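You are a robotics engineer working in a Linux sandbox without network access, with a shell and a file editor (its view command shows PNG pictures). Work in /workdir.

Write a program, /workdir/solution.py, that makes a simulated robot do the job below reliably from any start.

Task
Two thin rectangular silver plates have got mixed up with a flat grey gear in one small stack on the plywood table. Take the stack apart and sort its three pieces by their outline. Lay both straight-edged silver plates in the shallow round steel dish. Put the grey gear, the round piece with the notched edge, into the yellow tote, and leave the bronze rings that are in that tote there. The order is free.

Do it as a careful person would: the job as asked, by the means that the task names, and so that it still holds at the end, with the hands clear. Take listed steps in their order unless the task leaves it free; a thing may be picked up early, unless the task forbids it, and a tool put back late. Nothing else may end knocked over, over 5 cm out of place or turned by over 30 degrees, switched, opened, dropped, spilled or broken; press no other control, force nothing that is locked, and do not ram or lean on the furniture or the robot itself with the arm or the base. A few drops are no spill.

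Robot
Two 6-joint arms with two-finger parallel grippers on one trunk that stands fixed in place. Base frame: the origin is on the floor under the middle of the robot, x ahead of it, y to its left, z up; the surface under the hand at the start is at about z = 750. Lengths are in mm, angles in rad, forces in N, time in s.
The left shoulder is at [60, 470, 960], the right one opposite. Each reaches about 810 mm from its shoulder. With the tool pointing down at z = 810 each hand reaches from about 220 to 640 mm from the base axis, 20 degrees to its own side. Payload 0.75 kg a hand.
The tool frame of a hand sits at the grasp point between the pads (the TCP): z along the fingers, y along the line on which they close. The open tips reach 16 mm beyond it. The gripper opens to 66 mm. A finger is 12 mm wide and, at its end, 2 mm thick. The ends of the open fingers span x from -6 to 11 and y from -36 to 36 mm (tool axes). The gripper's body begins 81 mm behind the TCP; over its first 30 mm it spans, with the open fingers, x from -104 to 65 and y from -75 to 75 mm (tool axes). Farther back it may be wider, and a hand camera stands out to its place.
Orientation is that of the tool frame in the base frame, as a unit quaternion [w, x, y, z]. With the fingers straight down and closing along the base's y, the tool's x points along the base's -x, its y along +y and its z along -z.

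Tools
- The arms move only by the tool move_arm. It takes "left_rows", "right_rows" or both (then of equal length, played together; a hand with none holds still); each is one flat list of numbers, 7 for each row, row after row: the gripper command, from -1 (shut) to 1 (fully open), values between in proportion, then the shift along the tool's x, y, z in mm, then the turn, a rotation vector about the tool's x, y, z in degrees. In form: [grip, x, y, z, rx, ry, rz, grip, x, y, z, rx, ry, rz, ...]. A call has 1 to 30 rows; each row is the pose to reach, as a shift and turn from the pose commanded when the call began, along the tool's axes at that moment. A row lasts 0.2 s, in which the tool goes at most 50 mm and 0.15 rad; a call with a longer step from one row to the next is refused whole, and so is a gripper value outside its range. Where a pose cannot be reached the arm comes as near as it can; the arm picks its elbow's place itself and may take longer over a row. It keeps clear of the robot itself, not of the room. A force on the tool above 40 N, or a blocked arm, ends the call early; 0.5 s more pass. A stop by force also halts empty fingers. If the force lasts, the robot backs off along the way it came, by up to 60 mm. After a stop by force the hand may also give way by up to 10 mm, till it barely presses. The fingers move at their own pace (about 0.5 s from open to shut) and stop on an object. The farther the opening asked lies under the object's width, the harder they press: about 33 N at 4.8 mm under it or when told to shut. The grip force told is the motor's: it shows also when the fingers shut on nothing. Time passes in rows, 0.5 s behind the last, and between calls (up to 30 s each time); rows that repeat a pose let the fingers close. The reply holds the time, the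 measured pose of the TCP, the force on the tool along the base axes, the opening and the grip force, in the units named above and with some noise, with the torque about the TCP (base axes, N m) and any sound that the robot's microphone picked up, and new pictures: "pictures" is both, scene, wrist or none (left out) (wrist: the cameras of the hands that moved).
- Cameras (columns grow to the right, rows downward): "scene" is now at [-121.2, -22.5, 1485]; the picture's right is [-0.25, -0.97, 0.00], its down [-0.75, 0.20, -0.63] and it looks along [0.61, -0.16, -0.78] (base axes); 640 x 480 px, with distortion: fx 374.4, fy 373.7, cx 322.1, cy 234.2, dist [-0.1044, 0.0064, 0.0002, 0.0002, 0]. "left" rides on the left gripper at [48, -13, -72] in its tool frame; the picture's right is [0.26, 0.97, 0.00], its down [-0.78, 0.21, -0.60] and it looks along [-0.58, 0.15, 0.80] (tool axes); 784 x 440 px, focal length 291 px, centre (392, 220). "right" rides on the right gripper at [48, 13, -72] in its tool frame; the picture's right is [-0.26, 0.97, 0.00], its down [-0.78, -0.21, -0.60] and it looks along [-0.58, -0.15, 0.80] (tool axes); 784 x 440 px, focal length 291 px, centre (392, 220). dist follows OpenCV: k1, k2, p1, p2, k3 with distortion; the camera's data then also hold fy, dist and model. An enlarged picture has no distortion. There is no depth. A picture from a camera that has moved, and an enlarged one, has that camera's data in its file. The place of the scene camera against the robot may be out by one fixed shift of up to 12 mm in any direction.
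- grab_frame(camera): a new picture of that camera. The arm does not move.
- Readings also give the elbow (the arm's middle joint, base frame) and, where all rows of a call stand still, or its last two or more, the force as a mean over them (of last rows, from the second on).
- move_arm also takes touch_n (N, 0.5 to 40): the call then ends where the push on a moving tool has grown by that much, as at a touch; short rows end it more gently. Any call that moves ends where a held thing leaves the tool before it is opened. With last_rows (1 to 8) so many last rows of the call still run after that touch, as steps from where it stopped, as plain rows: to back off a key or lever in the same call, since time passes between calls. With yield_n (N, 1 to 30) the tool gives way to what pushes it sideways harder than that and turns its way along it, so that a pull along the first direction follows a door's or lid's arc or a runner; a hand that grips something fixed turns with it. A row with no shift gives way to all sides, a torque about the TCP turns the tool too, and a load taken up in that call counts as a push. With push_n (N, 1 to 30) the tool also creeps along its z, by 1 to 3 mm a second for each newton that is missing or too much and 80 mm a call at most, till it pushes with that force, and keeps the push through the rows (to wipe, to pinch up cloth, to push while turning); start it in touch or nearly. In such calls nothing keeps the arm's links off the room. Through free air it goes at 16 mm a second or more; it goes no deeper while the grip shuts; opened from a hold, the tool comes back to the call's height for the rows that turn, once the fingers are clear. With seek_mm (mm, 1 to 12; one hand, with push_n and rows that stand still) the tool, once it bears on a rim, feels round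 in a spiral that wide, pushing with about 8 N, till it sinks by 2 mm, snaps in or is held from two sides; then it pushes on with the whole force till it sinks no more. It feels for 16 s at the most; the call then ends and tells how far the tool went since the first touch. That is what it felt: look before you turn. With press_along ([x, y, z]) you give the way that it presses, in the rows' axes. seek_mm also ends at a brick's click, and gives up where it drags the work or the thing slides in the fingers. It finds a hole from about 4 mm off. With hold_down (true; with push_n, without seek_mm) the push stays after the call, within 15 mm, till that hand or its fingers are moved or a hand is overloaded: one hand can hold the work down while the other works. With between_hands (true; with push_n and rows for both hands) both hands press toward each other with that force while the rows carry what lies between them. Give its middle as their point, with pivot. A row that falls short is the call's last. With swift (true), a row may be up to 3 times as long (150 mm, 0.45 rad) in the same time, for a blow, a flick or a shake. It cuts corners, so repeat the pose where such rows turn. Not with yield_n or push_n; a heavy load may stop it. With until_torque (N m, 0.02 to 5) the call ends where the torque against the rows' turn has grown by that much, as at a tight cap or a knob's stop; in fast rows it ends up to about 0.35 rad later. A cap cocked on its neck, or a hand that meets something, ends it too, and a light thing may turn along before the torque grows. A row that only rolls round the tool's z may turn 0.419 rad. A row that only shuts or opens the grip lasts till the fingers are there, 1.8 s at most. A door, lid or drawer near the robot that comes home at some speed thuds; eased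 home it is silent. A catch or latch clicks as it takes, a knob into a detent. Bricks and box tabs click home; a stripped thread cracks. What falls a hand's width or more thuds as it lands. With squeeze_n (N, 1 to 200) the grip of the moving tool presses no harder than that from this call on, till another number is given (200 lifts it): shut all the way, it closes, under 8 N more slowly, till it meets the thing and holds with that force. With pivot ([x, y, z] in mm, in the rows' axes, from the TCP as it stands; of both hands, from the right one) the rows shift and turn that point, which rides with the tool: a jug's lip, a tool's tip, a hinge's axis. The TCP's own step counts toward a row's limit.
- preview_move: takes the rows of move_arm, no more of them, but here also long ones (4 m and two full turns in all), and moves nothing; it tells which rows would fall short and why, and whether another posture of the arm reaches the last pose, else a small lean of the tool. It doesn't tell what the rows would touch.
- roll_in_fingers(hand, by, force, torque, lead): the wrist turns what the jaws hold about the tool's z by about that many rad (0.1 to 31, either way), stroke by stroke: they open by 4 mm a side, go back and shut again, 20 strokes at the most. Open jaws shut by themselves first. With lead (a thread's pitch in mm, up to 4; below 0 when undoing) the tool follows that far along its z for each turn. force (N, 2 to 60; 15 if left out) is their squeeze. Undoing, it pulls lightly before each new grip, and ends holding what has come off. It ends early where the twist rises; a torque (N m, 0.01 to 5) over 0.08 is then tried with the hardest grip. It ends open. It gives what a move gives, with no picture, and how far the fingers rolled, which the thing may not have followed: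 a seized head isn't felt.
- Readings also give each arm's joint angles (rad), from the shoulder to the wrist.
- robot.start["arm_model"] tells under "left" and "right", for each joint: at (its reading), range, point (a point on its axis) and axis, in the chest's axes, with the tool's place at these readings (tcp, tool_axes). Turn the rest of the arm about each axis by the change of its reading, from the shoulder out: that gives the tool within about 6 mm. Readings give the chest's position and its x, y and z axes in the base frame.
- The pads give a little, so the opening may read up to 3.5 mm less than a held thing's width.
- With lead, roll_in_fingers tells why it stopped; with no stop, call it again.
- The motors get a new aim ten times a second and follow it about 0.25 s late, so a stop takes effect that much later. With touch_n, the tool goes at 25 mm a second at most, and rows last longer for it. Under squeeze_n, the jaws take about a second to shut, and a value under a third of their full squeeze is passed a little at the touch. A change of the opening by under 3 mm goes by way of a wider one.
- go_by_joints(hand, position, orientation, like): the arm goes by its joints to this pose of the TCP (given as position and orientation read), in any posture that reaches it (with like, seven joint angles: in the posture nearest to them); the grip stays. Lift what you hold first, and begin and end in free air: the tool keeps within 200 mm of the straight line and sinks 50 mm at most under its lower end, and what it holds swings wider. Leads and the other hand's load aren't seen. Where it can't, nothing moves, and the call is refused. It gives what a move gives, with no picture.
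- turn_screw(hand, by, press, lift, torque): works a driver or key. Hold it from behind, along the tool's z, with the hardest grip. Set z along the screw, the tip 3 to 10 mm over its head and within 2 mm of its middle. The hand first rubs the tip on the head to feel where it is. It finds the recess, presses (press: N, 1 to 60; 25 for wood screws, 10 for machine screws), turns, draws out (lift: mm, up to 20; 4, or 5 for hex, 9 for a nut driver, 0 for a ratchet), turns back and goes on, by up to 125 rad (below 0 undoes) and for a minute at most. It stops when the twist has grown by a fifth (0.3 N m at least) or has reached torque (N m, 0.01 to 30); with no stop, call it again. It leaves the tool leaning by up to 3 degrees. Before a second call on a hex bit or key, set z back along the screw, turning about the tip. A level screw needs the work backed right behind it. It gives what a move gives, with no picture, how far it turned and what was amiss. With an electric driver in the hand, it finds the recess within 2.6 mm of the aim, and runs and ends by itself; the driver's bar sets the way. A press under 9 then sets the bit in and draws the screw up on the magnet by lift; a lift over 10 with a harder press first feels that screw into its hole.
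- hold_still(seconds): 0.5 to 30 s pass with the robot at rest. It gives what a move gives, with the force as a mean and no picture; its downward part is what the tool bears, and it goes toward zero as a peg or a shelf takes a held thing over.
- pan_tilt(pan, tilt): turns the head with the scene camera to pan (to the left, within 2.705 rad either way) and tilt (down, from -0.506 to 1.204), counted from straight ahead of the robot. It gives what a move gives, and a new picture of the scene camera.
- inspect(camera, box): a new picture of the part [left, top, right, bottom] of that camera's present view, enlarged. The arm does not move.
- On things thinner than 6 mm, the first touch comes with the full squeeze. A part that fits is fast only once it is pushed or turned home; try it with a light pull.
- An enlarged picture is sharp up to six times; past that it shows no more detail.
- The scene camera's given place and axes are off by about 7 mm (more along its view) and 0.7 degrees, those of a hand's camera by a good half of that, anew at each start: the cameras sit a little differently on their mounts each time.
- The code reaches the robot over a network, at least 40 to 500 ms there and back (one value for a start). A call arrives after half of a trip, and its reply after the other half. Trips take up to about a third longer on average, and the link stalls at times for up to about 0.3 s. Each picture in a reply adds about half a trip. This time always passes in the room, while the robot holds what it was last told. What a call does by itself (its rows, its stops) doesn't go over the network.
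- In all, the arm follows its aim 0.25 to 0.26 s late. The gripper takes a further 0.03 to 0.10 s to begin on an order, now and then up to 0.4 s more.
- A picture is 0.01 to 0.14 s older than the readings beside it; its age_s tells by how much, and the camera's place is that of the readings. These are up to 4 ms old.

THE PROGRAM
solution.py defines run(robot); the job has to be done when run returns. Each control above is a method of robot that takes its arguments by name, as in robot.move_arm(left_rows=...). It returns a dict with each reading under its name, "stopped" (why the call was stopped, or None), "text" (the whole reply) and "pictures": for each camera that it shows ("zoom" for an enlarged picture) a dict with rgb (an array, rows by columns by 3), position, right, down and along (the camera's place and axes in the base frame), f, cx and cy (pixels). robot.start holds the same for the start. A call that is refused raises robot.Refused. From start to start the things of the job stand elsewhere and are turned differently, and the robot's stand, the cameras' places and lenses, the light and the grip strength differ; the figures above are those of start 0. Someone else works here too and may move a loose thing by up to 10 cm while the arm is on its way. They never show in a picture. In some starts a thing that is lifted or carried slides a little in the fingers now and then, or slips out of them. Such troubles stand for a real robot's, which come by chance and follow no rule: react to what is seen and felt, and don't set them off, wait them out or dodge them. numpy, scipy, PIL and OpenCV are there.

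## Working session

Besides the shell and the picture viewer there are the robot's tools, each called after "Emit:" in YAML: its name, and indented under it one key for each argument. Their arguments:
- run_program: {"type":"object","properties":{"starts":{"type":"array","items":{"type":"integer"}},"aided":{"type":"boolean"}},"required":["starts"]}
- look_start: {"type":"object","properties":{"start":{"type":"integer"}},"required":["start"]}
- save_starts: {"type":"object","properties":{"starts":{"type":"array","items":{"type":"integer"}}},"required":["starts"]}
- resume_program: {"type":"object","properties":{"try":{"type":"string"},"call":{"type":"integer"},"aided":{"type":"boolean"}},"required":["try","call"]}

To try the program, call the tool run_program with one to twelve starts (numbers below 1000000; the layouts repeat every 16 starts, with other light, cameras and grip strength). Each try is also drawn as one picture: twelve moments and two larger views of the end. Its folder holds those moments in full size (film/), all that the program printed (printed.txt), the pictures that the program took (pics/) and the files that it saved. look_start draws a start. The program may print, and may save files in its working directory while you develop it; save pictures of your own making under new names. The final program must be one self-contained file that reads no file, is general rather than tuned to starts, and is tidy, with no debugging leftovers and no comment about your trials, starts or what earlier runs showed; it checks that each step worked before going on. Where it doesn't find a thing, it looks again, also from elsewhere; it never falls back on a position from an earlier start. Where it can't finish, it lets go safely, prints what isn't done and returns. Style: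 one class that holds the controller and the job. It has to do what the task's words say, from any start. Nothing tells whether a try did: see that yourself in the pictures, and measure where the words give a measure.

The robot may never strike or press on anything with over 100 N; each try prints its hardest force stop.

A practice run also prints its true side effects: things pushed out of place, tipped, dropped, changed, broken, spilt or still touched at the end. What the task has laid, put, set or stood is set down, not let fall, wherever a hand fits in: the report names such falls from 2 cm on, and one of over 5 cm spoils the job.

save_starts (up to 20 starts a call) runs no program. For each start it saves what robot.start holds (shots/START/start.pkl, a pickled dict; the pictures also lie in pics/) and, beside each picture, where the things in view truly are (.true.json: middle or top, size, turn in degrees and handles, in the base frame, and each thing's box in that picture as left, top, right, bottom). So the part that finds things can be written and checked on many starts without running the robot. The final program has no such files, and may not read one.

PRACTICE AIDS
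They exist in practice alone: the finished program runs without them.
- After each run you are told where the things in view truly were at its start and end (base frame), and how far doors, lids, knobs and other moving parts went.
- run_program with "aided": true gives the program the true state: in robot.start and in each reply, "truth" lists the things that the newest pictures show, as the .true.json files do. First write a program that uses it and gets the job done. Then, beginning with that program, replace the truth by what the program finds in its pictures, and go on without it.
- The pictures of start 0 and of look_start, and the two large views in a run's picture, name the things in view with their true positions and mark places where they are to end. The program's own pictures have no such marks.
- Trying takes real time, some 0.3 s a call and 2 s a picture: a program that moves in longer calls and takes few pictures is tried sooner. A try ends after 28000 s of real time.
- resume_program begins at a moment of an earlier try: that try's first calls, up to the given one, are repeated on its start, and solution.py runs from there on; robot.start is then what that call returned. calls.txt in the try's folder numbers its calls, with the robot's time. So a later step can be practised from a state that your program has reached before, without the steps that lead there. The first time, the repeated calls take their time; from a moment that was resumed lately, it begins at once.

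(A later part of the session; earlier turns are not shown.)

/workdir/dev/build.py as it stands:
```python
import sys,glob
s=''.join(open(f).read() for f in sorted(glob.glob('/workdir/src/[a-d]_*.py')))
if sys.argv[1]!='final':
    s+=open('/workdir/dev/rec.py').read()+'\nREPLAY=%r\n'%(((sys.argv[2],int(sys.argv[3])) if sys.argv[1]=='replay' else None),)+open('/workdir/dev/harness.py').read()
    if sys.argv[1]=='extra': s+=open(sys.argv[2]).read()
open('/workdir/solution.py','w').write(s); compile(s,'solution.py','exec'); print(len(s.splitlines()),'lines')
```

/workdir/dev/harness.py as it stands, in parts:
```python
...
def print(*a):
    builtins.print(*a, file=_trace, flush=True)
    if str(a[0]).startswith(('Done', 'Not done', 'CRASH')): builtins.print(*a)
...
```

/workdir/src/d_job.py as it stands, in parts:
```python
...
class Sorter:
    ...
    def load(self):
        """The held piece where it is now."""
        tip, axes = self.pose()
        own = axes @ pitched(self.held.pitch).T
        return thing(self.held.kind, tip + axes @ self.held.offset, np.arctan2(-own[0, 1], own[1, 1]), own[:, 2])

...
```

View /workdir/m0.png

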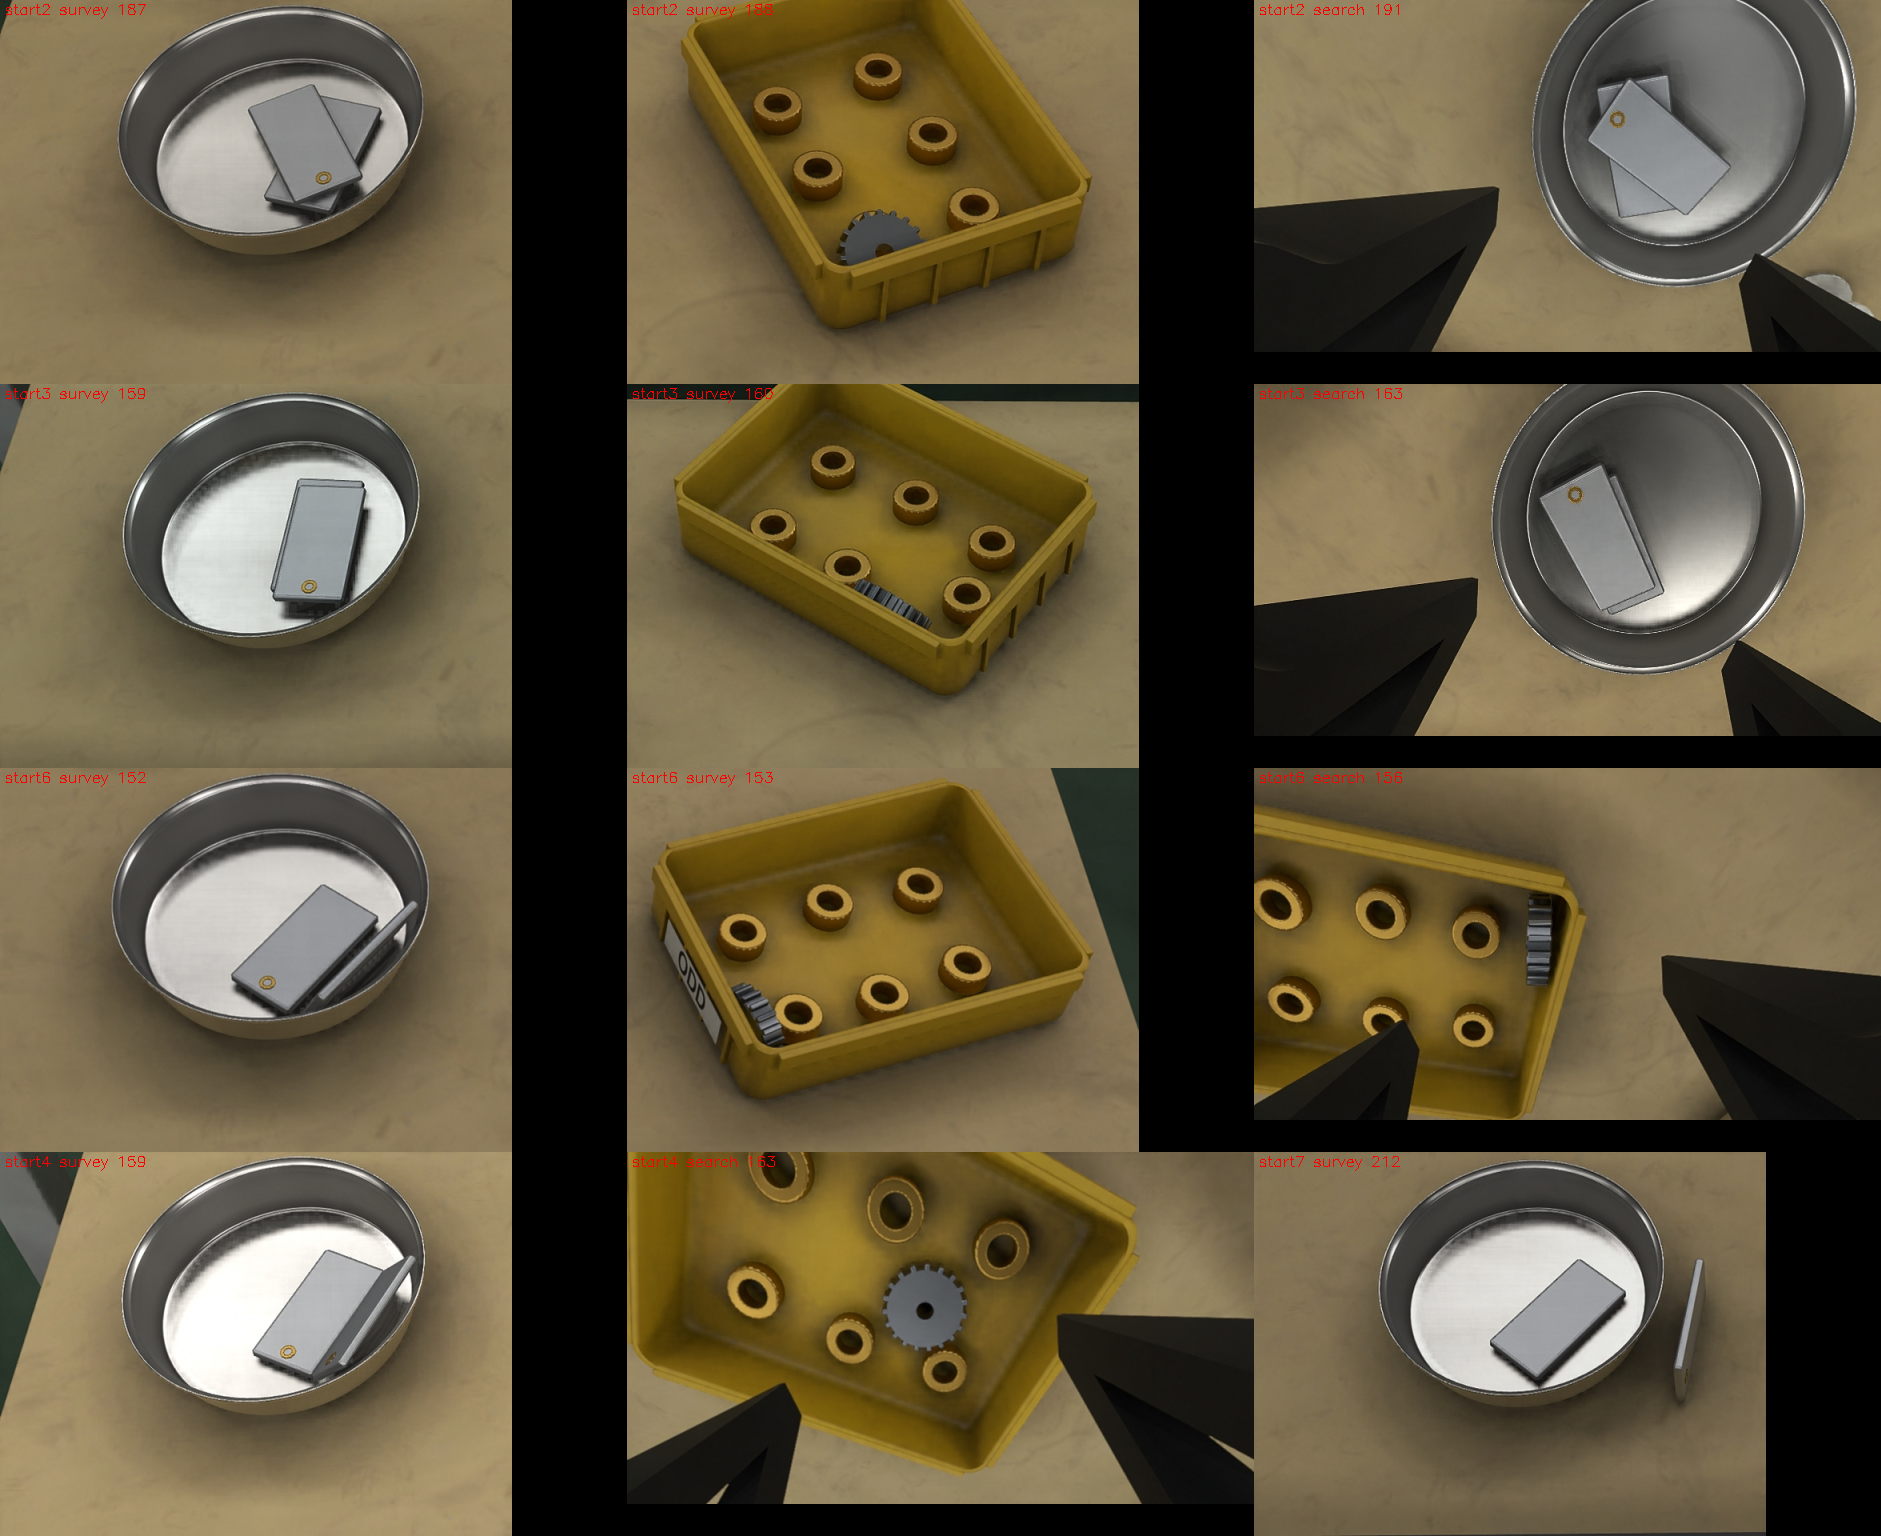

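```bash
cd /workdir; python3 dev/build.py dev
```

```text
1285 lines
```

Emit:
run_program:
  starts: [100,101,102,103,104,105,106,107,108,109,110,111]

```text
start 100: the program ran to its end; ended at 171 s after 111 calls; force stops 0; side effects: none; picture: runs/013_start100/film.png
truly, at the start (base frame, mm): lot plate middle [290.0, 50.0, 769.0], turned 0.0 degrees; steel parts dish middle [382.0, 265.0, 771.0], turned -169.0 degrees; spur gear middle [290.0, 50.0, 761.0], turned 0.0 degrees; odd parts tote middle [370.0, -117.0, 775.0], turned -163.0 degrees; lot plate middle [290.0, 50.0, 752.0], turned 0.0 degrees; bronze bush middle [380.0, -53.0, 760.0], turned -143.0 degrees; bronze bush middle [320.0, -75.0, 760.0], turned -176.0 degrees; bronze bush middle [336.0, -127.0, 760.0], turned -168.0 degrees; bronze bush middle [403.0, -107.0, 760.0], turned 175.0 degrees; bronze bush middle [357.0, -178.0, 760.0], turned -178.0 degrees; bronze bush middle [416.0, -162.0, 760.0], turned -139.0 degrees; coil bobbin middle [550.0, 280.0, 768.0], turned 0.0 degrees
truly, at the end (base frame, mm): lot plate middle [386.0, 286.0, 766.0], turned -14.0 degrees; steel parts dish middle [382.0, 265.0, 771.0], turned -168.0 degrees; spur gear middle [358.0, -92.0, 760.0], turned 31.0 degrees; odd parts tote middle [370.0, -117.0, 775.0], turned -163.0 degrees; lot plate middle [381.0, 238.0, 766.0], turned -13.0 degrees; bronze bush middle [357.0, -178.0, 760.0], turned -178.0 degrees; bronze bush middle [336.0, -127.0, 760.0], turned -168.0 degrees; bronze bush middle [416.0, -162.0, 760.0], turned -139.0 degrees; coil bobbin middle [550.0, 280.0, 768.0], turned 0.0 degrees
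Done: all three pieces are sorted.

start 101: the program ran to its end; ended at 184 s after 113 calls; force stops 0; side effects: none; picture: runs/013_start101/film.png
truly, at the start (base frame, mm): lot plate middle [290.0, 50.0, 769.0], turned 0.0 degrees; steel parts dish middle [460.0, 137.0, 771.0], turned -105.0 degrees; spur gear middle [290.0, 50.0, 761.0], turned 0.0 degrees; odd parts tote middle [566.0, -89.0, 775.0], turned -54.0 degrees; lot plate middle [290.0, 50.0, 752.0], turned 0.0 degrees; bronze bush middle [502.0, -100.0, 760.0], turned -34.0 degrees; bronze bush middle [545.0, -61.0, 760.0], turned -77.0 degrees; bronze bush middle [542.0, -150.0, 760.0], turned -67.0 degrees; bronze bush middle [587.0, -118.0, 760.0], turned -60.0 degrees; bronze bush middle [594.0, -31.0, 760.0], turned -30.0 degrees; bronze bush middle [628.0, -81.0, 760.0], turned -69.0 degrees; coil bobbin middle [550.0, 280.0, 768.0], turned 0.0 degrees
truly, at the end (base frame, mm): lot plate middle [468.0, 159.0, 766.0], turned -18.0 degrees; steel parts dish middle [459.0, 137.0, 771.0], turned -104.0 degrees; spur gear middle [543.0, -105.0, 760.0], turned 36.0 degrees; odd parts tote middle [566.0, -89.0, 775.0], turned -54.0 degrees; lot plate middle [453.0, 114.0, 766.0], turned -14.0 degrees; coil bobbin middle [550.0, 280.0, 768.0], turned 0.0 degrees
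Done: all three pieces are sorted.

start 102: the program ran to its end; ended at 178 s after 106 calls; force stops 0; side effects: none; picture: runs/013_start102/film.png
truly, at the start (base frame, mm): lot plate middle [340.0, -50.0, 769.0], turned 0.0 degrees; steel parts dish middle [440.0, 95.0, 771.0], turned 123.0 degrees; spur gear middle [340.0, -50.0, 761.0], turned 0.0 degrees; odd parts tote middle [442.0, -244.0, 775.0], turned -163.0 degrees; lot plate middle [340.0, -50.0, 752.0], turned 0.0 degrees; bronze bush middle [392.0, -202.0, 760.0], turned -176.0 degrees; bronze bush middle [408.0, -254.0, 760.0], turned -169.0 degrees; bronze bush middle [429.0, -305.0, 760.0], turned -178.0 degrees; bronze bush middle [453.0, -180.0, 760.0], turned -143.0 degrees; bronze bush middle [475.0, -234.0, 760.0], turned 174.0 degrees; bronze bush middle [488.0, -290.0, 760.0], turned -139.0 degrees; coil bobbin middle [600.0, 180.0, 768.0], turned 0.0 degrees
truly, at the end (base frame, mm): lot plate middle [445.0, 115.0, 766.0], turned -15.0 degrees; steel parts dish middle [440.0, 95.0, 771.0], turned 124.0 degrees; spur gear middle [442.0, -263.0, 760.0], turned 18.0 degrees; odd parts tote middle [442.0, -244.0, 775.0], turned -163.0 degrees; lot plate middle [430.0, 72.0, 766.0], turned -20.0 degrees; bronze bush middle [429.0, -305.0, 760.0], turned -178.0 degrees; bronze bush middle [407.0, -254.0, 760.0], turned -168.0 degrees; bronze bush middle [392.0, -202.0, 760.0], turned -176.0 degrees; bronze bush middle [488.0, -290.0, 760.0], turned -139.0 degrees; bronze bush middle [475.0, -234.0, 760.0], turned 174.0 degrees; bronze bush middle [453.0, -180.0, 760.0], turned -143.0 degrees
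Done: all three pieces are sorted.

start 103: the program ran to its end; ended at 177 s after 110 calls; force stops 0; side effects: none; picture: runs/013_start103/film.png
truly, at the start (base frame, mm): lot plate middle [290.0, -50.0, 769.0], turned 0.0 degrees; steel parts dish middle [347.0, 113.0, 771.0], turned -150.0 degrees; spur gear middle [290.0, -50.0, 761.0], turned 0.0 degrees; odd parts tote middle [570.0, -205.0, 775.0], turned -29.0 degrees; lot plate middle [290.0, -50.0, 752.0], turned 0.0 degrees; coil bobbin middle [550.0, 180.0, 768.0], turned 0.0 degrees; bronze bush middle [517.0, -242.0, 760.0], turned -9.0 degrees; bronze bush middle [540.0, -188.0, 760.0], turned -52.0 degrees; bronze bush middle [571.0, -140.0, 760.0], turned -5.0 degrees; bronze bush middle [574.0, -270.0, 760.0], turned -42.0 degrees; bronze bush middle [601.0, -222.0, 760.0], turned -34.0 degrees; bronze bush middle [623.0, -171.0, 760.0], turned -44.0 degrees
truly, at the end (base frame, mm): lot plate middle [340.0, 86.0, 766.0], turned -11.0 degrees; steel parts dish middle [347.0, 113.0, 771.0], turned -151.0 degrees; spur gear middle [557.0, -228.0, 760.0], turned 17.0 degrees; odd parts tote middle [570.0, -205.0, 775.0], turned -29.0 degrees; lot plate middle [353.0, 135.0, 766.0], turned -14.0 degrees; bronze bush middle [517.0, -242.0, 760.0], turned -9.0 degrees
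Done: all three pieces are sorted.

start 104: the program ran to its end; ended at 185 s after 108 calls; force stops 0; side effects: none; picture: runs/013_start104/film.png
truly, at the start (base frame, mm): lot plate middle [290.0, 50.0, 769.0], turned 0.0 degrees; steel parts dish middle [415.0, 164.0, 771.0], turned 85.0 degrees; spur gear middle [290.0, 50.0, 761.0], turned 0.0 degrees; odd parts tote middle [565.0, -97.0, 775.0], turned -46.0 degrees; lot plate middle [290.0, 50.0, 752.0], turned 0.0 degrees; bronze bush middle [503.0, -116.0, 760.0], turned -26.0 degrees; bronze bush middle [541.0, -72.0, 760.0], turned -69.0 degrees; bronze bush middle [549.0, -160.0, 760.0], turned -60.0 degrees; bronze bush middle [589.0, -123.0, 760.0], turned -52.0 degrees; bronze bush middle [585.0, -35.0, 760.0], turned -23.0 degrees; bronze bush middle [626.0, -81.0, 760.0], turned -61.0 degrees; coil bobbin middle [550.0, 280.0, 768.0], turned 0.0 degrees
truly, at the end (base frame, mm): lot plate middle [407.0, 140.0, 766.0], turned -14.0 degrees; steel parts dish middle [415.0, 164.0, 771.0], turned 85.0 degrees; spur gear middle [549.0, -109.0, 760.0], turned 44.0 degrees; odd parts tote middle [565.0, -97.0, 775.0], turned -47.0 degrees; lot plate middle [419.0, 184.0, 766.0], turned -17.0 degrees; coil bobbin middle [550.0, 280.0, 768.0], turned 0.0 degrees
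Done: all three pieces are sorted.

start 105: the program ran to its end; ended at 180 s after 110 calls; force stops 0; side effects: none; picture: runs/013_start105/film.png
truly, at the start (base frame, mm): lot plate middle [290.0, 100.0, 769.0], turned 0.0 degrees; steel parts dish middle [574.0, 156.0, 771.0], turned -133.0 degrees; spur gear middle [290.0, 100.0, 761.0], turned 0.0 degrees; odd parts tote middle [446.0, -87.0, 775.0], turned 78.0 degrees; lot plate middle [290.0, 100.0, 752.0], turned 0.0 degrees; bronze bush middle [384.0, -105.0, 760.0], turned 102.0 degrees; bronze bush middle [399.0, -46.0, 760.0], turned 63.0 degrees; bronze bush middle [439.0, -121.0, 760.0], turned 55.0 degrees; bronze bush middle [454.0, -52.0, 760.0], turned 72.0 degrees; bronze bush middle [497.0, -128.0, 760.0], turned 98.0 degrees; bronze bush middle [507.0, -64.0, 760.0], turned 65.0 degrees; coil bobbin middle [550.0, 330.0, 768.0], turned 0.0 degrees
truly, at the end (base frame, mm): lot plate middle [578.0, 181.0, 766.0], turned -10.0 degrees; steel parts dish middle [575.0, 158.0, 771.0], turned -130.0 degrees; spur gear middle [422.0, -87.0, 760.0], turned -90.0 degrees; odd parts tote middle [445.0, -87.0, 775.0], turned 78.0 degrees; lot plate middle [575.0, 137.0, 766.0], turned -8.0 degrees; coil bobbin middle [550.0, 330.0, 768.0], turned 0.0 degrees
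Done: all three pieces are sorted.

start 106: the program ran to its end; ended at 241 s after 145 calls; force stops 0; side effects: none; picture: runs/013_start106/film.png
truly, at the start (base frame, mm): lot plate middle [340.0, -50.0, 769.0], turned 0.0 degrees; steel parts dish middle [351.0, 86.0, 771.0], turned 163.0 degrees; spur gear middle [340.0, -50.0, 761.0], turned 0.0 degrees; odd parts tote middle [482.0, -248.0, 775.0], turned -124.0 degrees; lot plate middle [340.0, -50.0, 752.0], turned 0.0 degrees; bronze bush middle [462.0, -277.0, 760.0], turned -129.0 degrees; bronze bush middle [511.0, -304.0, 760.0], turned -139.0 degrees; bronze bush middle [417.0, -247.0, 760.0], turned -137.0 degrees; bronze bush middle [501.0, -219.0, 760.0], turned -147.0 degrees; bronze bush middle [547.0, -254.0, 760.0], turned -100.0 degrees; bronze bush middle [450.0, -192.0, 760.0], turned -104.0 degrees; coil bobbin middle [600.0, 180.0, 768.0], turned 0.0 degrees
truly, at the end (base frame, mm): lot plate middle [367.0, 66.0, 766.0], turned 42.0 degrees; steel parts dish middle [354.0, 84.0, 771.0], turned 159.0 degrees; spur gear middle [512.0, -256.0, 760.0], turned 45.0 degrees; odd parts tote middle [482.0, -248.0, 775.0], turned -124.0 degrees; lot plate middle [338.0, 102.0, 766.0], turned 41.0 degrees; bronze bush middle [417.0, -247.0, 760.0], turned -137.0 degrees; bronze bush middle [462.0, -277.0, 760.0], turned -129.0 degrees; bronze bush middle [511.0, -304.0, 760.0], turned -139.0 degrees; bronze bush middle [450.0, -192.0, 760.0], turned -104.0 degrees; bronze bush middle [501.0, -219.0, 760.0], turned -147.0 degrees
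Done: all three pieces are sorted.

start 107: the program ran to its end; ended at 172 s after 110 calls; force stops 0; side effects: none; picture: runs/013_start107/film.png
truly, at the start (base frame, mm): lot plate middle [290.0, 0.0, 769.0], turned 0.0 degrees; steel parts dish middle [393.0, 171.0, 771.0], turned 58.0 degrees; spur gear middle [290.0, 0.0, 761.0], turned 0.0 degrees; odd parts tote middle [402.0, -192.0, 775.0], turned 98.0 degrees; lot plate middle [290.0, 0.0, 752.0], turned 0.0 degrees; bronze bush middle [407.0, -226.0, 760.0], turned 75.0 degrees; bronze bush middle [398.0, -157.0, 760.0], turned 92.0 degrees; bronze bush middle [349.0, -230.0, 760.0], turned 121.0 degrees; bronze bush middle [344.0, -169.0, 760.0], turned 83.0 degrees; bronze bush middle [463.0, -213.0, 760.0], turned 118.0 degrees; bronze bush middle [452.0, -150.0, 760.0], turned 84.0 degrees; coil bobbin middle [550.0, 230.0, 768.0], turned 0.0 degrees
truly, at the end (base frame, mm): lot plate middle [389.0, 144.0, 766.0], turned -8.0 degrees; steel parts dish middle [393.0, 171.0, 771.0], turned 58.0 degrees; spur gear middle [433.0, -187.0, 760.0], turned 8.0 degrees; odd parts tote middle [402.0, -192.0, 775.0], turned 98.0 degrees; lot plate middle [399.0, 191.0, 766.0], turned -12.0 degrees; bronze bush middle [349.0, -230.0, 760.0], turned 121.0 degrees; bronze bush middle [407.0, -226.0, 760.0], turned 75.0 degrees; bronze bush middle [344.0, -169.0, 760.0], turned 83.0 degrees; bronze bush middle [463.0, -213.0, 760.0], turned 118.0 degrees; bronze bush middle [398.0, -157.0, 760.0], turned 92.0 degrees
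Done: all three pieces are sorted.

start 108: the program ran to its end; ended at 217 s after 107 calls; force stops 0; side effects: none; picture: runs/013_start108/film.png
truly, at the start (base frame, mm): lot plate middle [340.0, 50.0, 769.0], turned 0.0 degrees; steel parts dish middle [516.0, 142.0, 771.0], turned 82.0 degrees; spur gear middle [340.0, 50.0, 761.0], turned 0.0 degrees; odd parts tote middle [452.0, -123.0, 775.0], turned -17.0 degrees; lot plate middle [340.0, 50.0, 752.0], turned 0.0 degrees; bronze bush middle [419.0, -113.0, 760.0], turned -40.0 degrees; bronze bush middle [407.0, -170.0, 760.0], turned 3.0 degrees; bronze bush middle [439.0, -59.0, 760.0], turned 7.0 degrees; bronze bush middle [486.0, -133.0, 760.0], turned -23.0 degrees; bronze bush middle [470.0, -186.0, 760.0], turned -30.0 degrees; bronze bush middle [497.0, -79.0, 760.0], turned -32.0 degrees; coil bobbin middle [600.0, 280.0, 768.0], turned 0.0 degrees
truly, at the end (base frame, mm): lot plate middle [518.0, 164.0, 766.0], turned -18.0 degrees; steel parts dish middle [516.0, 142.0, 771.0], turned 81.0 degrees; spur gear middle [457.0, -97.0, 760.0], turned -36.0 degrees; odd parts tote middle [451.0, -125.0, 775.0], turned -17.0 degrees; lot plate middle [509.0, 119.0, 766.0], turned -17.0 degrees; bronze bush middle [407.0, -171.0, 760.0], turned 3.0 degrees; bronze bush middle [469.0, -187.0, 760.0], turned -30.0 degrees
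Done: all three pieces are sorted.

start 109: the program ran to its end; ended at 167 s after 105 calls; force stops 0; side effects: none; picture: runs/013_start109/film.png
truly, at the start (base frame, mm): lot plate middle [290.0, -50.0, 769.0], turned 0.0 degrees; steel parts dish middle [371.0, 108.0, 771.0], turned 90.0 degrees; spur gear middle [290.0, -50.0, 761.0], turned 0.0 degrees; odd parts tote middle [519.0, -139.0, 775.0], turned 110.0 degrees; lot plate middle [290.0, -50.0, 752.0], turned 0.0 degrees; bronze bush middle [476.0, -187.0, 760.0], turned 134.0 degrees; bronze bush middle [457.0, -129.0, 760.0], turned 95.0 degrees; coil bobbin middle [550.0, 180.0, 768.0], turned 0.0 degrees; bronze bush middle [531.0, -172.0, 760.0], turned 87.0 degrees; bronze bush middle [507.0, -106.0, 760.0], turned 104.0 degrees; bronze bush middle [584.0, -147.0, 760.0], turned 130.0 degrees; bronze bush middle [559.0, -87.0, 760.0], turned 97.0 degrees
truly, at the end (base frame, mm): lot plate middle [374.0, 129.0, 766.0], turned -15.0 degrees; steel parts dish middle [371.0, 108.0, 771.0], turned 90.0 degrees; spur gear middle [491.0, -148.0, 760.0], turned 41.0 degrees; odd parts tote middle [519.0, -139.0, 775.0], turned 110.0 degrees; lot plate middle [363.0, 81.0, 766.0], turned -14.0 degrees; bronze bush middle [476.0, -187.0, 760.0], turned 134.0 degrees
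Done: all three pieces are sorted.

start 110: the program ran to its end; ended at 260 s after 138 calls; force stops 0; side effects: none; picture: runs/013_start110/film.png
truly, at the start (base frame, mm): lot plate middle [290.0, 0.0, 769.0], turned 0.0 degrees; steel parts dish middle [357.0, 205.0, 771.0], turned -4.0 degrees; spur gear middle [290.0, 0.0, 761.0], turned 0.0 degrees; odd parts tote middle [453.0, -145.0, 775.0], turned -110.0 degrees; lot plate middle [290.0, 0.0, 752.0], turned 0.0 degrees; bronze bush middle [389.0, -159.0, 760.0], turned -123.0 degrees; bronze bush middle [409.0, -98.0, 760.0], turned -90.0 degrees; bronze bush middle [441.0, -178.0, 760.0], turned -116.0 degrees; bronze bush middle [465.0, -112.0, 760.0], turned -133.0 degrees; bronze bush middle [494.0, -193.0, 760.0], turned -125.0 degrees; bronze bush middle [517.0, -136.0, 760.0], turned -87.0 degrees; coil bobbin middle [550.0, 230.0, 768.0], turned 0.0 degrees
truly, at the end (base frame, mm): lot plate middle [366.0, 227.0, 766.0], turned -19.0 degrees; steel parts dish middle [357.0, 204.0, 771.0], turned -5.0 degrees; spur gear middle [480.0, -151.0, 760.0], turned 52.0 degrees; odd parts tote middle [453.0, -145.0, 775.0], turned -110.0 degrees; lot plate middle [346.0, 183.0, 766.0], turned -24.0 degrees; bronze bush middle [389.0, -159.0, 760.0], turned -123.0 degrees; bronze bush middle [441.0, -178.0, 760.0], turned -116.0 degrees
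Done: all three pieces are sorted.

start 111: the program ran to its end; ended at 173 s after 110 calls; force stops 0; side effects: none; picture: runs/013_start111/film.png
truly, at the start (base frame, mm): lot plate middle [340.0, 50.0, 769.0], turned 0.0 degrees; steel parts dish middle [474.0, 257.0, 771.0], turned -78.0 degrees; spur gear middle [340.0, 50.0, 761.0], turned 0.0 degrees; odd parts tote middle [589.0, -147.0, 775.0], turned -84.0 degrees; lot plate middle [340.0, 50.0, 752.0], turned 0.0 degrees; bronze bush middle [528.0, -124.0, 760.0], turned -64.0 degrees; bronze bush middle [538.0, -187.0, 760.0], turned -98.0 degrees; bronze bush middle [586.0, -112.0, 760.0], turned -107.0 degrees; bronze bush middle [592.0, -182.0, 760.0], turned -90.0 degrees; coil bobbin middle [600.0, 280.0, 768.0], turned 0.0 degrees; bronze bush middle [643.0, -111.0, 760.0], turned -61.0 degrees; bronze bush middle [647.0, -172.0, 760.0], turned -99.0 degrees
truly, at the end (base frame, mm): lot plate middle [470.0, 233.0, 766.0], turned -13.0 degrees; steel parts dish middle [474.0, 257.0, 771.0], turned -78.0 degrees; spur gear middle [563.0, -147.0, 760.0], turned -16.0 degrees; odd parts tote middle [589.0, -147.0, 775.0], turned -85.0 degrees; lot plate middle [481.0, 278.0, 766.0], turned -12.0 degrees
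Done: all three pieces are sorted.
```

```bash
cd /workdir; for d in runs/013_*; do echo "== $d $(grep -ac Trying $d/trace.txt)"; grep -a -B3 -A8 Trying $d/trace.txt | cut -c1-260; done; cat runs/013_start100/printed.txt
```

```text
== runs/013_start100 0
== runs/013_start101 0
== runs/013_start102 0
== runs/013_start103 0
== runs/013_start104 0
== runs/013_start105 0
== runs/013_start106 2
 146.0 #87 move [[322.1 -48.3 782.7], A, 5] -> None err [-1.8  2.8 -8.9] F [0.5, -1.2, -7.7] o 35.0
 146.0 #88 measure_load [] -> True [-24.5   0.    1.1] 10
 146.0 #88 plan_placing [<dish [361.1  83.9 792. ] y-2 t0 s0.88>] -> <plan c6.5 [328.3  85.1 770.5] y43 t5 room=4.13> 
Trying again: the plate slipped out of the fingers
 152.8 #91 regain [] -> None 
 154.7 #92 move [[317.4 -41.6 850. ], A, 10.0] -> None err [-0.6  1.4 -3.8] F [1.5, 0.2, -8.2] o 6.1
 159.9 #93 move [[ 249.9  423.2 1035.2], A, 35] -> None err [-3.  -0.2  7.1] F [2.0, -2.3, -7.1] o 65.8
 161.1 #95 overview [] -> [view, [<dish [362.4  94.5 792. ] y-3 t0 s0.88>, <tote [ 492.1 -242.3  800. ] y55 t0 s1.00>]] 
 161.1 #99 survey [] -> None [<dish [362.4  94.5 792. ] y-3 t0 s0.88>, <tote [ 492.1 -242.3  800. ] y55 t0 s1.00>, <plate [372.2  75.8 771.5] y42 t0 s0.99>, <gear [ 523.2 -250.9  762. ] y0 t0 s0.70>, <plate [324.6 -38.2 764. ] y7 t0 s1.00>, <other [624.  196.5
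 161.1 #99 plan_grasp [left, <plate [324.6 -38.2 764. ] y7 t0 s1.00>] -> <plan c1.2 [299.8 -41.2 755.4] y7 t10 opening=52.00 back=25.00 pitch=0.17> 
 161.1 #99 plan_grasp [right, <plate [324.6 -38.2 764. ] y7 t0 s1.00>] -> <plan c1.0 [299.8 -41.2 755.4] y7 t10 opening=52.00 back=25.00 pitch=0.17> 
 161.1 #99 plan_grasp [right, <plate [315.7 -45.7 764. ] y7 t0 s1.00>] -> <plan c0.8 [290.9 -48.6 755.4] y7 t10 opening=52.00 back=25.00 pitch=0.17> 
--
 169.1 #102 track_neighbours [<plate [324.2 -48.1 754.9] y5 t0 s1.00>] -> None 
 169.1 #102 plan_grasp [right, <plate [324.2 -48.1 754.9] y5 t0 s1.00>] -> <plan c2.0 [299.3 -50.4 749.3] y5 t10 opening=52.00 back=25.00 pitch=0.17> 
 172.6 #103 move [[291.8 -51.1 791.6], A, 8] -> None err [-2.9 -2.5 -1.6] F [-3.4, -5.7, 4.7] o 52.2
Trying again: the plate is not where it was
 175.9 #105 move [[289.  -53.6 850. ], A, 10.0] -> None err [ 0.7 -1.3 -1. ] F [-0.1, 0.3, -8.4] o 52.2
 180.3 #106 move [[ 249.9 -422.8 1035.2], A, 35] -> None err [-1.5 -2.   5.1] F [3.6, 1.7, -6.8] o 65.9
 181.5 #108 overview [] -> [view, [<dish [362.4  94.5 792. ] y-3 t0 s0.88>, <tote [ 492.1 -242.3  800. ] y55 t0 s1.00>]] 
 181.5 #112 survey [] -> None [<dish [362.4  94.5 792. ] y-3 t0 s0.88>, <tote [ 492.1 -242.3  800. ] y55 t0 s1.00>, <plate [372.2  75.8 771.5] y42 t0 s1.00>, <gear [ 523.2 -250.9  762. ] y0 t0 s0.84>, <plate [369.8 -70.9 764. ] y7 t0 s1.00>, <other [624.  196.
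 181.5 #112 plan_grasp [left, <plate [369.8 -70.9 764. ] y7 t0 s1.00>] -> <plan c9.4 [345. -74. 757.] y7 t30 opening=52.00 back=25.00 pitch=0.52> 
 181.5 #112 plan_grasp [right, <plate [369.8 -70.9 764. ] y7 t0 s1.00>] -> <plan c0.9 [345.  -74.  755.4] y7 t10 opening=52.00 back=25.00 pitch=0.17> 
 181.5 #112 plan_grasp [right, <plate [369.3 -80.9 764. ] y7 t0 s1.00>] -> <plan c0.8 [344.5 -83.9 755.4] y7 t10 opening=52.00 back=25.00 pitch=0.17> 
 189.6 #113 move [[329.7 -85.7 840. ], A, 30] -> None err [ 0.3  1.9 -1.4] F [-6.6, -12.1, 2.0] o 65.9
== runs/013_start107 0
== runs/013_start108 0
== runs/013_start109 0
== runs/013_start110 1
 172.4 #89 move [[266.5  -1.2 782.3], A, 5] -> None err [-1.7  2.7 -8.3] F [-1.0, 1.7, -9.4] o 34.7
 172.4 #90 measure_load [] -> True [-24.8  -0.3  -4.3] -0
 172.4 #90 plan_placing [<dish [364.8 204.9 792. ] y-0 t0 s0.87>] -> <plan c6.0 [335.4 188.9 764.3] y-18 t0 room=2.44> 
Trying again: the plate slipped out of the fingers
 180.1 #93 regain [] -> None 
 182.3 #94 move [[261.9   6.  850. ], A, 10.0] -> None err [-0.1  1.8 -2.1] F [-0.5, 0.7, -8.8] o 6.3
 187.0 #95 move [[ 250.2  422.9 1034.9], A, 35] -> None err [-2.4  1.3  4.4] F [2.7, -2.1, -7.3] o 65.8
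 188.3 #97 overview [] -> [view, [<dish [365.3 204.5 792. ] y0 t0 s0.87>, <tote [ 452.1 -145.7  800. ] y69 t0 s0.91>]] 
 188.3 #101 survey [] -> None [<dish [365.3 204.5 792. ] y0 t0 s0.87>, <tote [ 452.1 -145.7  800. ] y69 t0 s0.91>, <plate [369.7 223.8 771.5] y162 t0 s0.95>, <gear [ 481.  -152.2  762. ] y0 t0 s0.93>, <plate [271.5   4.2 764. ] y0 t0 s1.00>, <other [568.5 229.
 188.3 #101 plan_grasp [left, <plate [271.5   4.2 764. ] y0 t0 s1.00>] -> <plan c0.6 [246.5   4.1 754.5] y0 t0 opening=52.00 back=25.00 pitch=0.00> 
 188.3 #101 plan_grasp [right, <plate [271.5   4.2 764. ] y0 t0 s1.00>] -> <plan c11.5 [296.5   4.3 756.2] y-180 t20 opening=52.00 back=25.00 pitch=0.35> 
 188.3 #101 plan_grasp [left, <plate [271.1   4.5 764. ] y0 t0 s1.00>] -> <plan c0.6 [246.1   4.4 754.5] y0 t0 opening=52.00 back=25.00 pitch=0.00> 
== runs/013_start111 0
Done: all three pieces are sorted.
```

```bash
cd /workdir; cat > dev/slips.py <<'E'
import pickle,glob,sys,numpy as np
np.set_printoptions(precision=0,suppress=True,linewidth=200)
for f in sorted(glob.glob('/workdir/runs/*/log.pkl')):
    if '012_' in f or (len(sys.argv)>1 and not any(a in f for a in sys.argv[1:])): continue
    try: st,log,views=pickle.load(open(f,'rb'))
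    except Exception as e: print(f,'bad'); continue
    grip=None
    for i,(n,kw,r) in enumerate(log):
        for h in ('left','right'):
            rows=kw.get(h+'_rows')
            if rows and rows[0]==-1 and r.get(h+'_opening',0)>20 and (grip is None or grip[3]!=h or grip[4]): grip=[i,r['time'],np.array(r[h+'_position']),h,False,r[h+'_opening']]
            if rows and rows[0]>-1 and grip: grip[4]=True
        if r.get('stopped'):
            h=grip[3] if grip else 'left'
            print(f.split('/')[-2],i+1,r['stopped'][:90],'| dt %.1f'%(r['time']-grip[1]) if grip else '', 'from',grip[2] if grip else '','at',np.array(r[h+'_position']),'w',grip[5] if grip else '')
E
python3 dev/slips.py
```

```text
/workdir/runs/002_start0/log.pkl bad
/workdir/runs/003_start1/log.pkl bad
/workdir/runs/004_start3/log.pkl bad
005_start0 22 stopped in row 8 (left hand): the held thing left the tool; the commanded pose is now the  | dt 7.3 from [292. -48. 787.] at [381.  15. 846.] w 34.9
006_start0 57 stopped in row 8 (right hand): the held thing left the tool; the commanded pose is now the | dt 5.3 from [290. -49. 773.] at [290. -47. 848.] w 44.3
007_start11 22 stopped in row 9 (left hand): the held thing left the tool; the commanded pose is now the  | dt 2.4 from [295.  -1. 784.] at [294.   1. 810.] w 34.8
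007_start13 25 stopped in row 1 (left hand): the held thing left the tool; the commanded pose is now the  | dt 3.8 from [292. -54. 785.] at [291. -49. 813.] w 34.9
007_start5 22 stopped in row 10 (left hand): the held thing left the tool; the commanded pose is now the | dt 3.3 from [302.  55. 782.] at [299.  58. 813.] w 35.1
008_start5 20 stopped in row 1 (left hand): the held thing left the tool; the commanded pose is now the  | dt 13.8 from [302.  54. 782.] at [299.  60. 801.] w 34.9
```

```bash
cd /workdir; ls -la runs/013_start106 runs/011_start5; cat runs/013_start106/calls.txt | sed -n 84,93p | cut -c1-400; du -sh runs; df -h /workdir | tail -1
```

```text
runs/011_start5:
total 1464
drwxr-xr-x  2 agent agent    4096 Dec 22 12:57 .
drwxr-xr-x 47 agent agent    4096 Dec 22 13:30 ..
-rw-r--r--  1 agent agent    3792 Jan  1  1970 calls.txt
-rw-r--r--  1 agent agent 1394094 Jan  1  1970 film.png
-rw-r--r--  1 agent agent   26228 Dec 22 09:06 printed.txt
-rw-r--r--  1 agent agent   58804 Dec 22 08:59 solution.py

runs/013_start106:
total 11376
drwxr-xr-x  4 agent agent     4096 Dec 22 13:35 .
drwxr-xr-x 47 agent agent     4096 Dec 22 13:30 ..
-rw-r--r--  1 agent agent     2862 Jan  1  1970 calls.txt
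drwxr-xr-x  2 agent agent     4096 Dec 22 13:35 film
-rw-r--r--  1 agent agent  1365253 Jan  1  1970 film.png
-rw-r--r--  1 agent agent 10165361 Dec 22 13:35 log.pkl
drwxr-xr-x  2 agent agent     4096 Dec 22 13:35 pics
-rw-r--r--  1 agent agent       35 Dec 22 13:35 printed.txt
-rw-r--r--  1 agent agent    62297 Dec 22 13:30 solution.py
-rw-r--r--  1 agent agent    19794 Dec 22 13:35 trace.txt
84 139.8 s move_arm
85 140.9 s move_arm
86 142.9 s move_arm
87 146.0 s move_arm
88 146.1 s inspect
89 149.2 s move_arm
90 151.9 s move_arm
91 152.8 s go_by_joints
92 154.7 s move_arm
93 159.9 s move_arm
1.2G	runs
/dev/vda        252G  2.7G   79G   4% /
```

```bash
cd /workdir; python3 - <<'E'
import pickle,numpy as np
for run,a,b in (('013_start106',85,92),('013_start110',87,94)):
    st,log,views=pickle.load(open(f'runs/{run}/log.pkl','rb'))
    for i in range(a,b):
        n,kw,r=log[i]; print(i+1,n,r.get('time'),r.get('stopped'),r.get('left_position'),r.get('left_opening'),len(kw.get('left_rows',[]))//7,[k for k in r if 'sound' in k], r.get('text','')[:200].replace('\n',' | ') if i in (88,89,90,91) else '')
E
grep -a -B3 -A1 'slipped' runs/011_*/printed.txt | cut -c1-220
```

```text
86 move_arm 142.9 None [319.9, -48.6, 768.6] 35.0 6 [] 
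87 move_arm 146.0 None [318.2, -46.1, 789.7] 35.0 12 [] 
88 inspect None None None None 0 [] 
89 move_arm 149.2 None [317.6, -45.6, 827.9] 0.0 10 [] time: 149.2 | left_position: [317.6, -45.6, 827.9] | left_orientation: [0.104, 0.011, 0.994, 0.022] | left_contact_force: [0.9, -4.3, -7.0] | left_wrist_torque: [-0.33, -0.27, -0.06] | left_opening: 0.0 | left_gr
90 move_arm 151.9 None [316.6, -44.7, 854.8] 6.1 10 [] time: 151.9 | left_position: [316.6, -44.7, 854.8] | left_orientation: [0.105, 0.01, 0.994, 0.023] | left_contact_force: [1.1, -0.1, -7.9] | left_wrist_torque: [-0.36, -0.17, -0.03] | left_opening: 6.1 | left_gra
91 go_by_joints 152.8 None [315.5, -42.6, 857.6] 6.1 0 [] time: 152.8 | left_position: [315.5, -42.6, 857.6] | left_orientation: [0.101, 0.01, 0.994, 0.03] | left_contact_force: [-9.6, 22.9, -0.2] | left_wrist_torque: [-0.38, -0.16, -0.09] | left_opening: 6.1 | left_gra
92 move_arm 154.7 None [314.9, -41.3, 862.1] 6.1 6 [] time: 154.7 | left_position: [314.9, -41.3, 862.1] | left_orientation: [0.1, 0.008, 0.994, 0.034] | left_contact_force: [1.5, 0.2, -8.2] | left_wrist_torque: [-0.43, -0.02, -0.05] | left_opening: 6.1 | left_grasp
88 move_arm 169.1 None [268.4, -0.4, 768.2] 34.7 6 [] 
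89 move_arm 172.4 None [266.8, 2.0, 789.9] 34.7 12 [] time: 172.4 | left_position: [266.8, 2.0, 789.9] | left_orientation: [-0.02, -0.024, 0.999, -0.014] | left_contact_force: [-1.0, 1.7, -9.4] | left_wrist_torque: [-0.42, -0.13, 0.03] | left_opening: 34.7 | left_gr
90 inspect None None None None 0 [] 1.32 times; it has an f, cx and cy of its own
91 move_arm 176.1 None [266.1, 2.7, 821.6] 0.0 9 [] time: 176.1 | left_position: [266.1, 2.7, 821.6] | left_orientation: [-0.021, -0.022, 0.999, -0.012] | left_contact_force: [-1.3, 1.0, -9.4] | left_wrist_torque: [-0.43, -0.09, 0.02] | left_opening: 0.0 | left_gr
92 move_arm 179.0 None [265.9, 3.5, 855.8] 6.3 10 [] time: 179.0 | left_position: [265.9, 3.5, 855.8] | left_orientation: [-0.021, -0.02, 0.999, -0.013] | left_contact_force: [-1.3, 1.7, -10.0] | left_wrist_torque: [-0.44, -0.11, 0.04] | left_opening: 6.3 | left_gr
93 go_by_joints 180.1 None [264.0, 6.3, 855.9] 6.3 0 [] 
94 move_arm 182.3 None [263.9, 8.0, 863.8] 6.3 7 [] 
runs/011_start10/printed.txt-  94.6 #54 measure_load [] -> True [ 2.3 -0.2 -7.5] 1
runs/011_start10/printed.txt-  94.6 #54 plan_placing [<tote [ 485.8 -249.6  800. ] y55 t0 s1.11>] -> <plan c4.7 [ 505.1 -259.5  758.6] y55 t1 room=4.98> 
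runs/011_start10/printed.txt-  99.2 #55 move [[344.  -46.2 820.8], A, 6] -> None err [-0.5 -0.8 -1.3] F [-0.3, -0.2, -9.7] o 47.3
runs/011_start10/printed.txt:Trying again: the gear slipped out of the fingers
runs/011_start10/printed.txt- 106.9 #58 regain [] -> None 
--
runs/011_start13/printed.txt-  34.6 #20 move [[265.2 -52.7 794.9], A, 5] -> None err [ 0.7 -0.6 -3.8] F [-0.6, 1.2, -8.4] o 35.3
runs/011_start13/printed.txt-  34.6 #21 measure_load [] -> True [-25.2   0.7  -4.4] 5
runs/011_start13/printed.txt-  34.6 #21 plan_placing [<dish [362.6 109.1 792. ] y-3 t0 s0.84>] -> <plan c4.8 [344.5 135.8 763.9] y-15 t5 room=5.90> 
runs/011_start13/printed.txt:Trying again: the plate slipped out of the fingers
runs/011_start13/printed.txt-  40.4 #24 regain [] -> None 
--
runs/011_start5/printed.txt- 216.7 #120 move [[268.2  63.  779.4], A, 5] -> None err [ 0.4  1.1 -4.5] F [-1.0, -0.4, -8.5] o 35.0
runs/011_start5/printed.txt- 216.7 #121 measure_load [] -> True [-26.7   0.3  -1.3] 5
runs/011_start5/printed.txt- 216.7 #121 plan_placing [<dish [475.1 151.8 792. ] y-8 t0 s0.88>] -> <plan c5.0 [455.4 176.1 764.7] y-14 t5 room=1.57> 
runs/011_start5/printed.txt:Trying again: the plate slipped out of the fingers
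runs/011_start5/printed.txt-Trying again: stopped in row 1 (left hand): the held thing left the tool; the commanded pose is now the measured one
```

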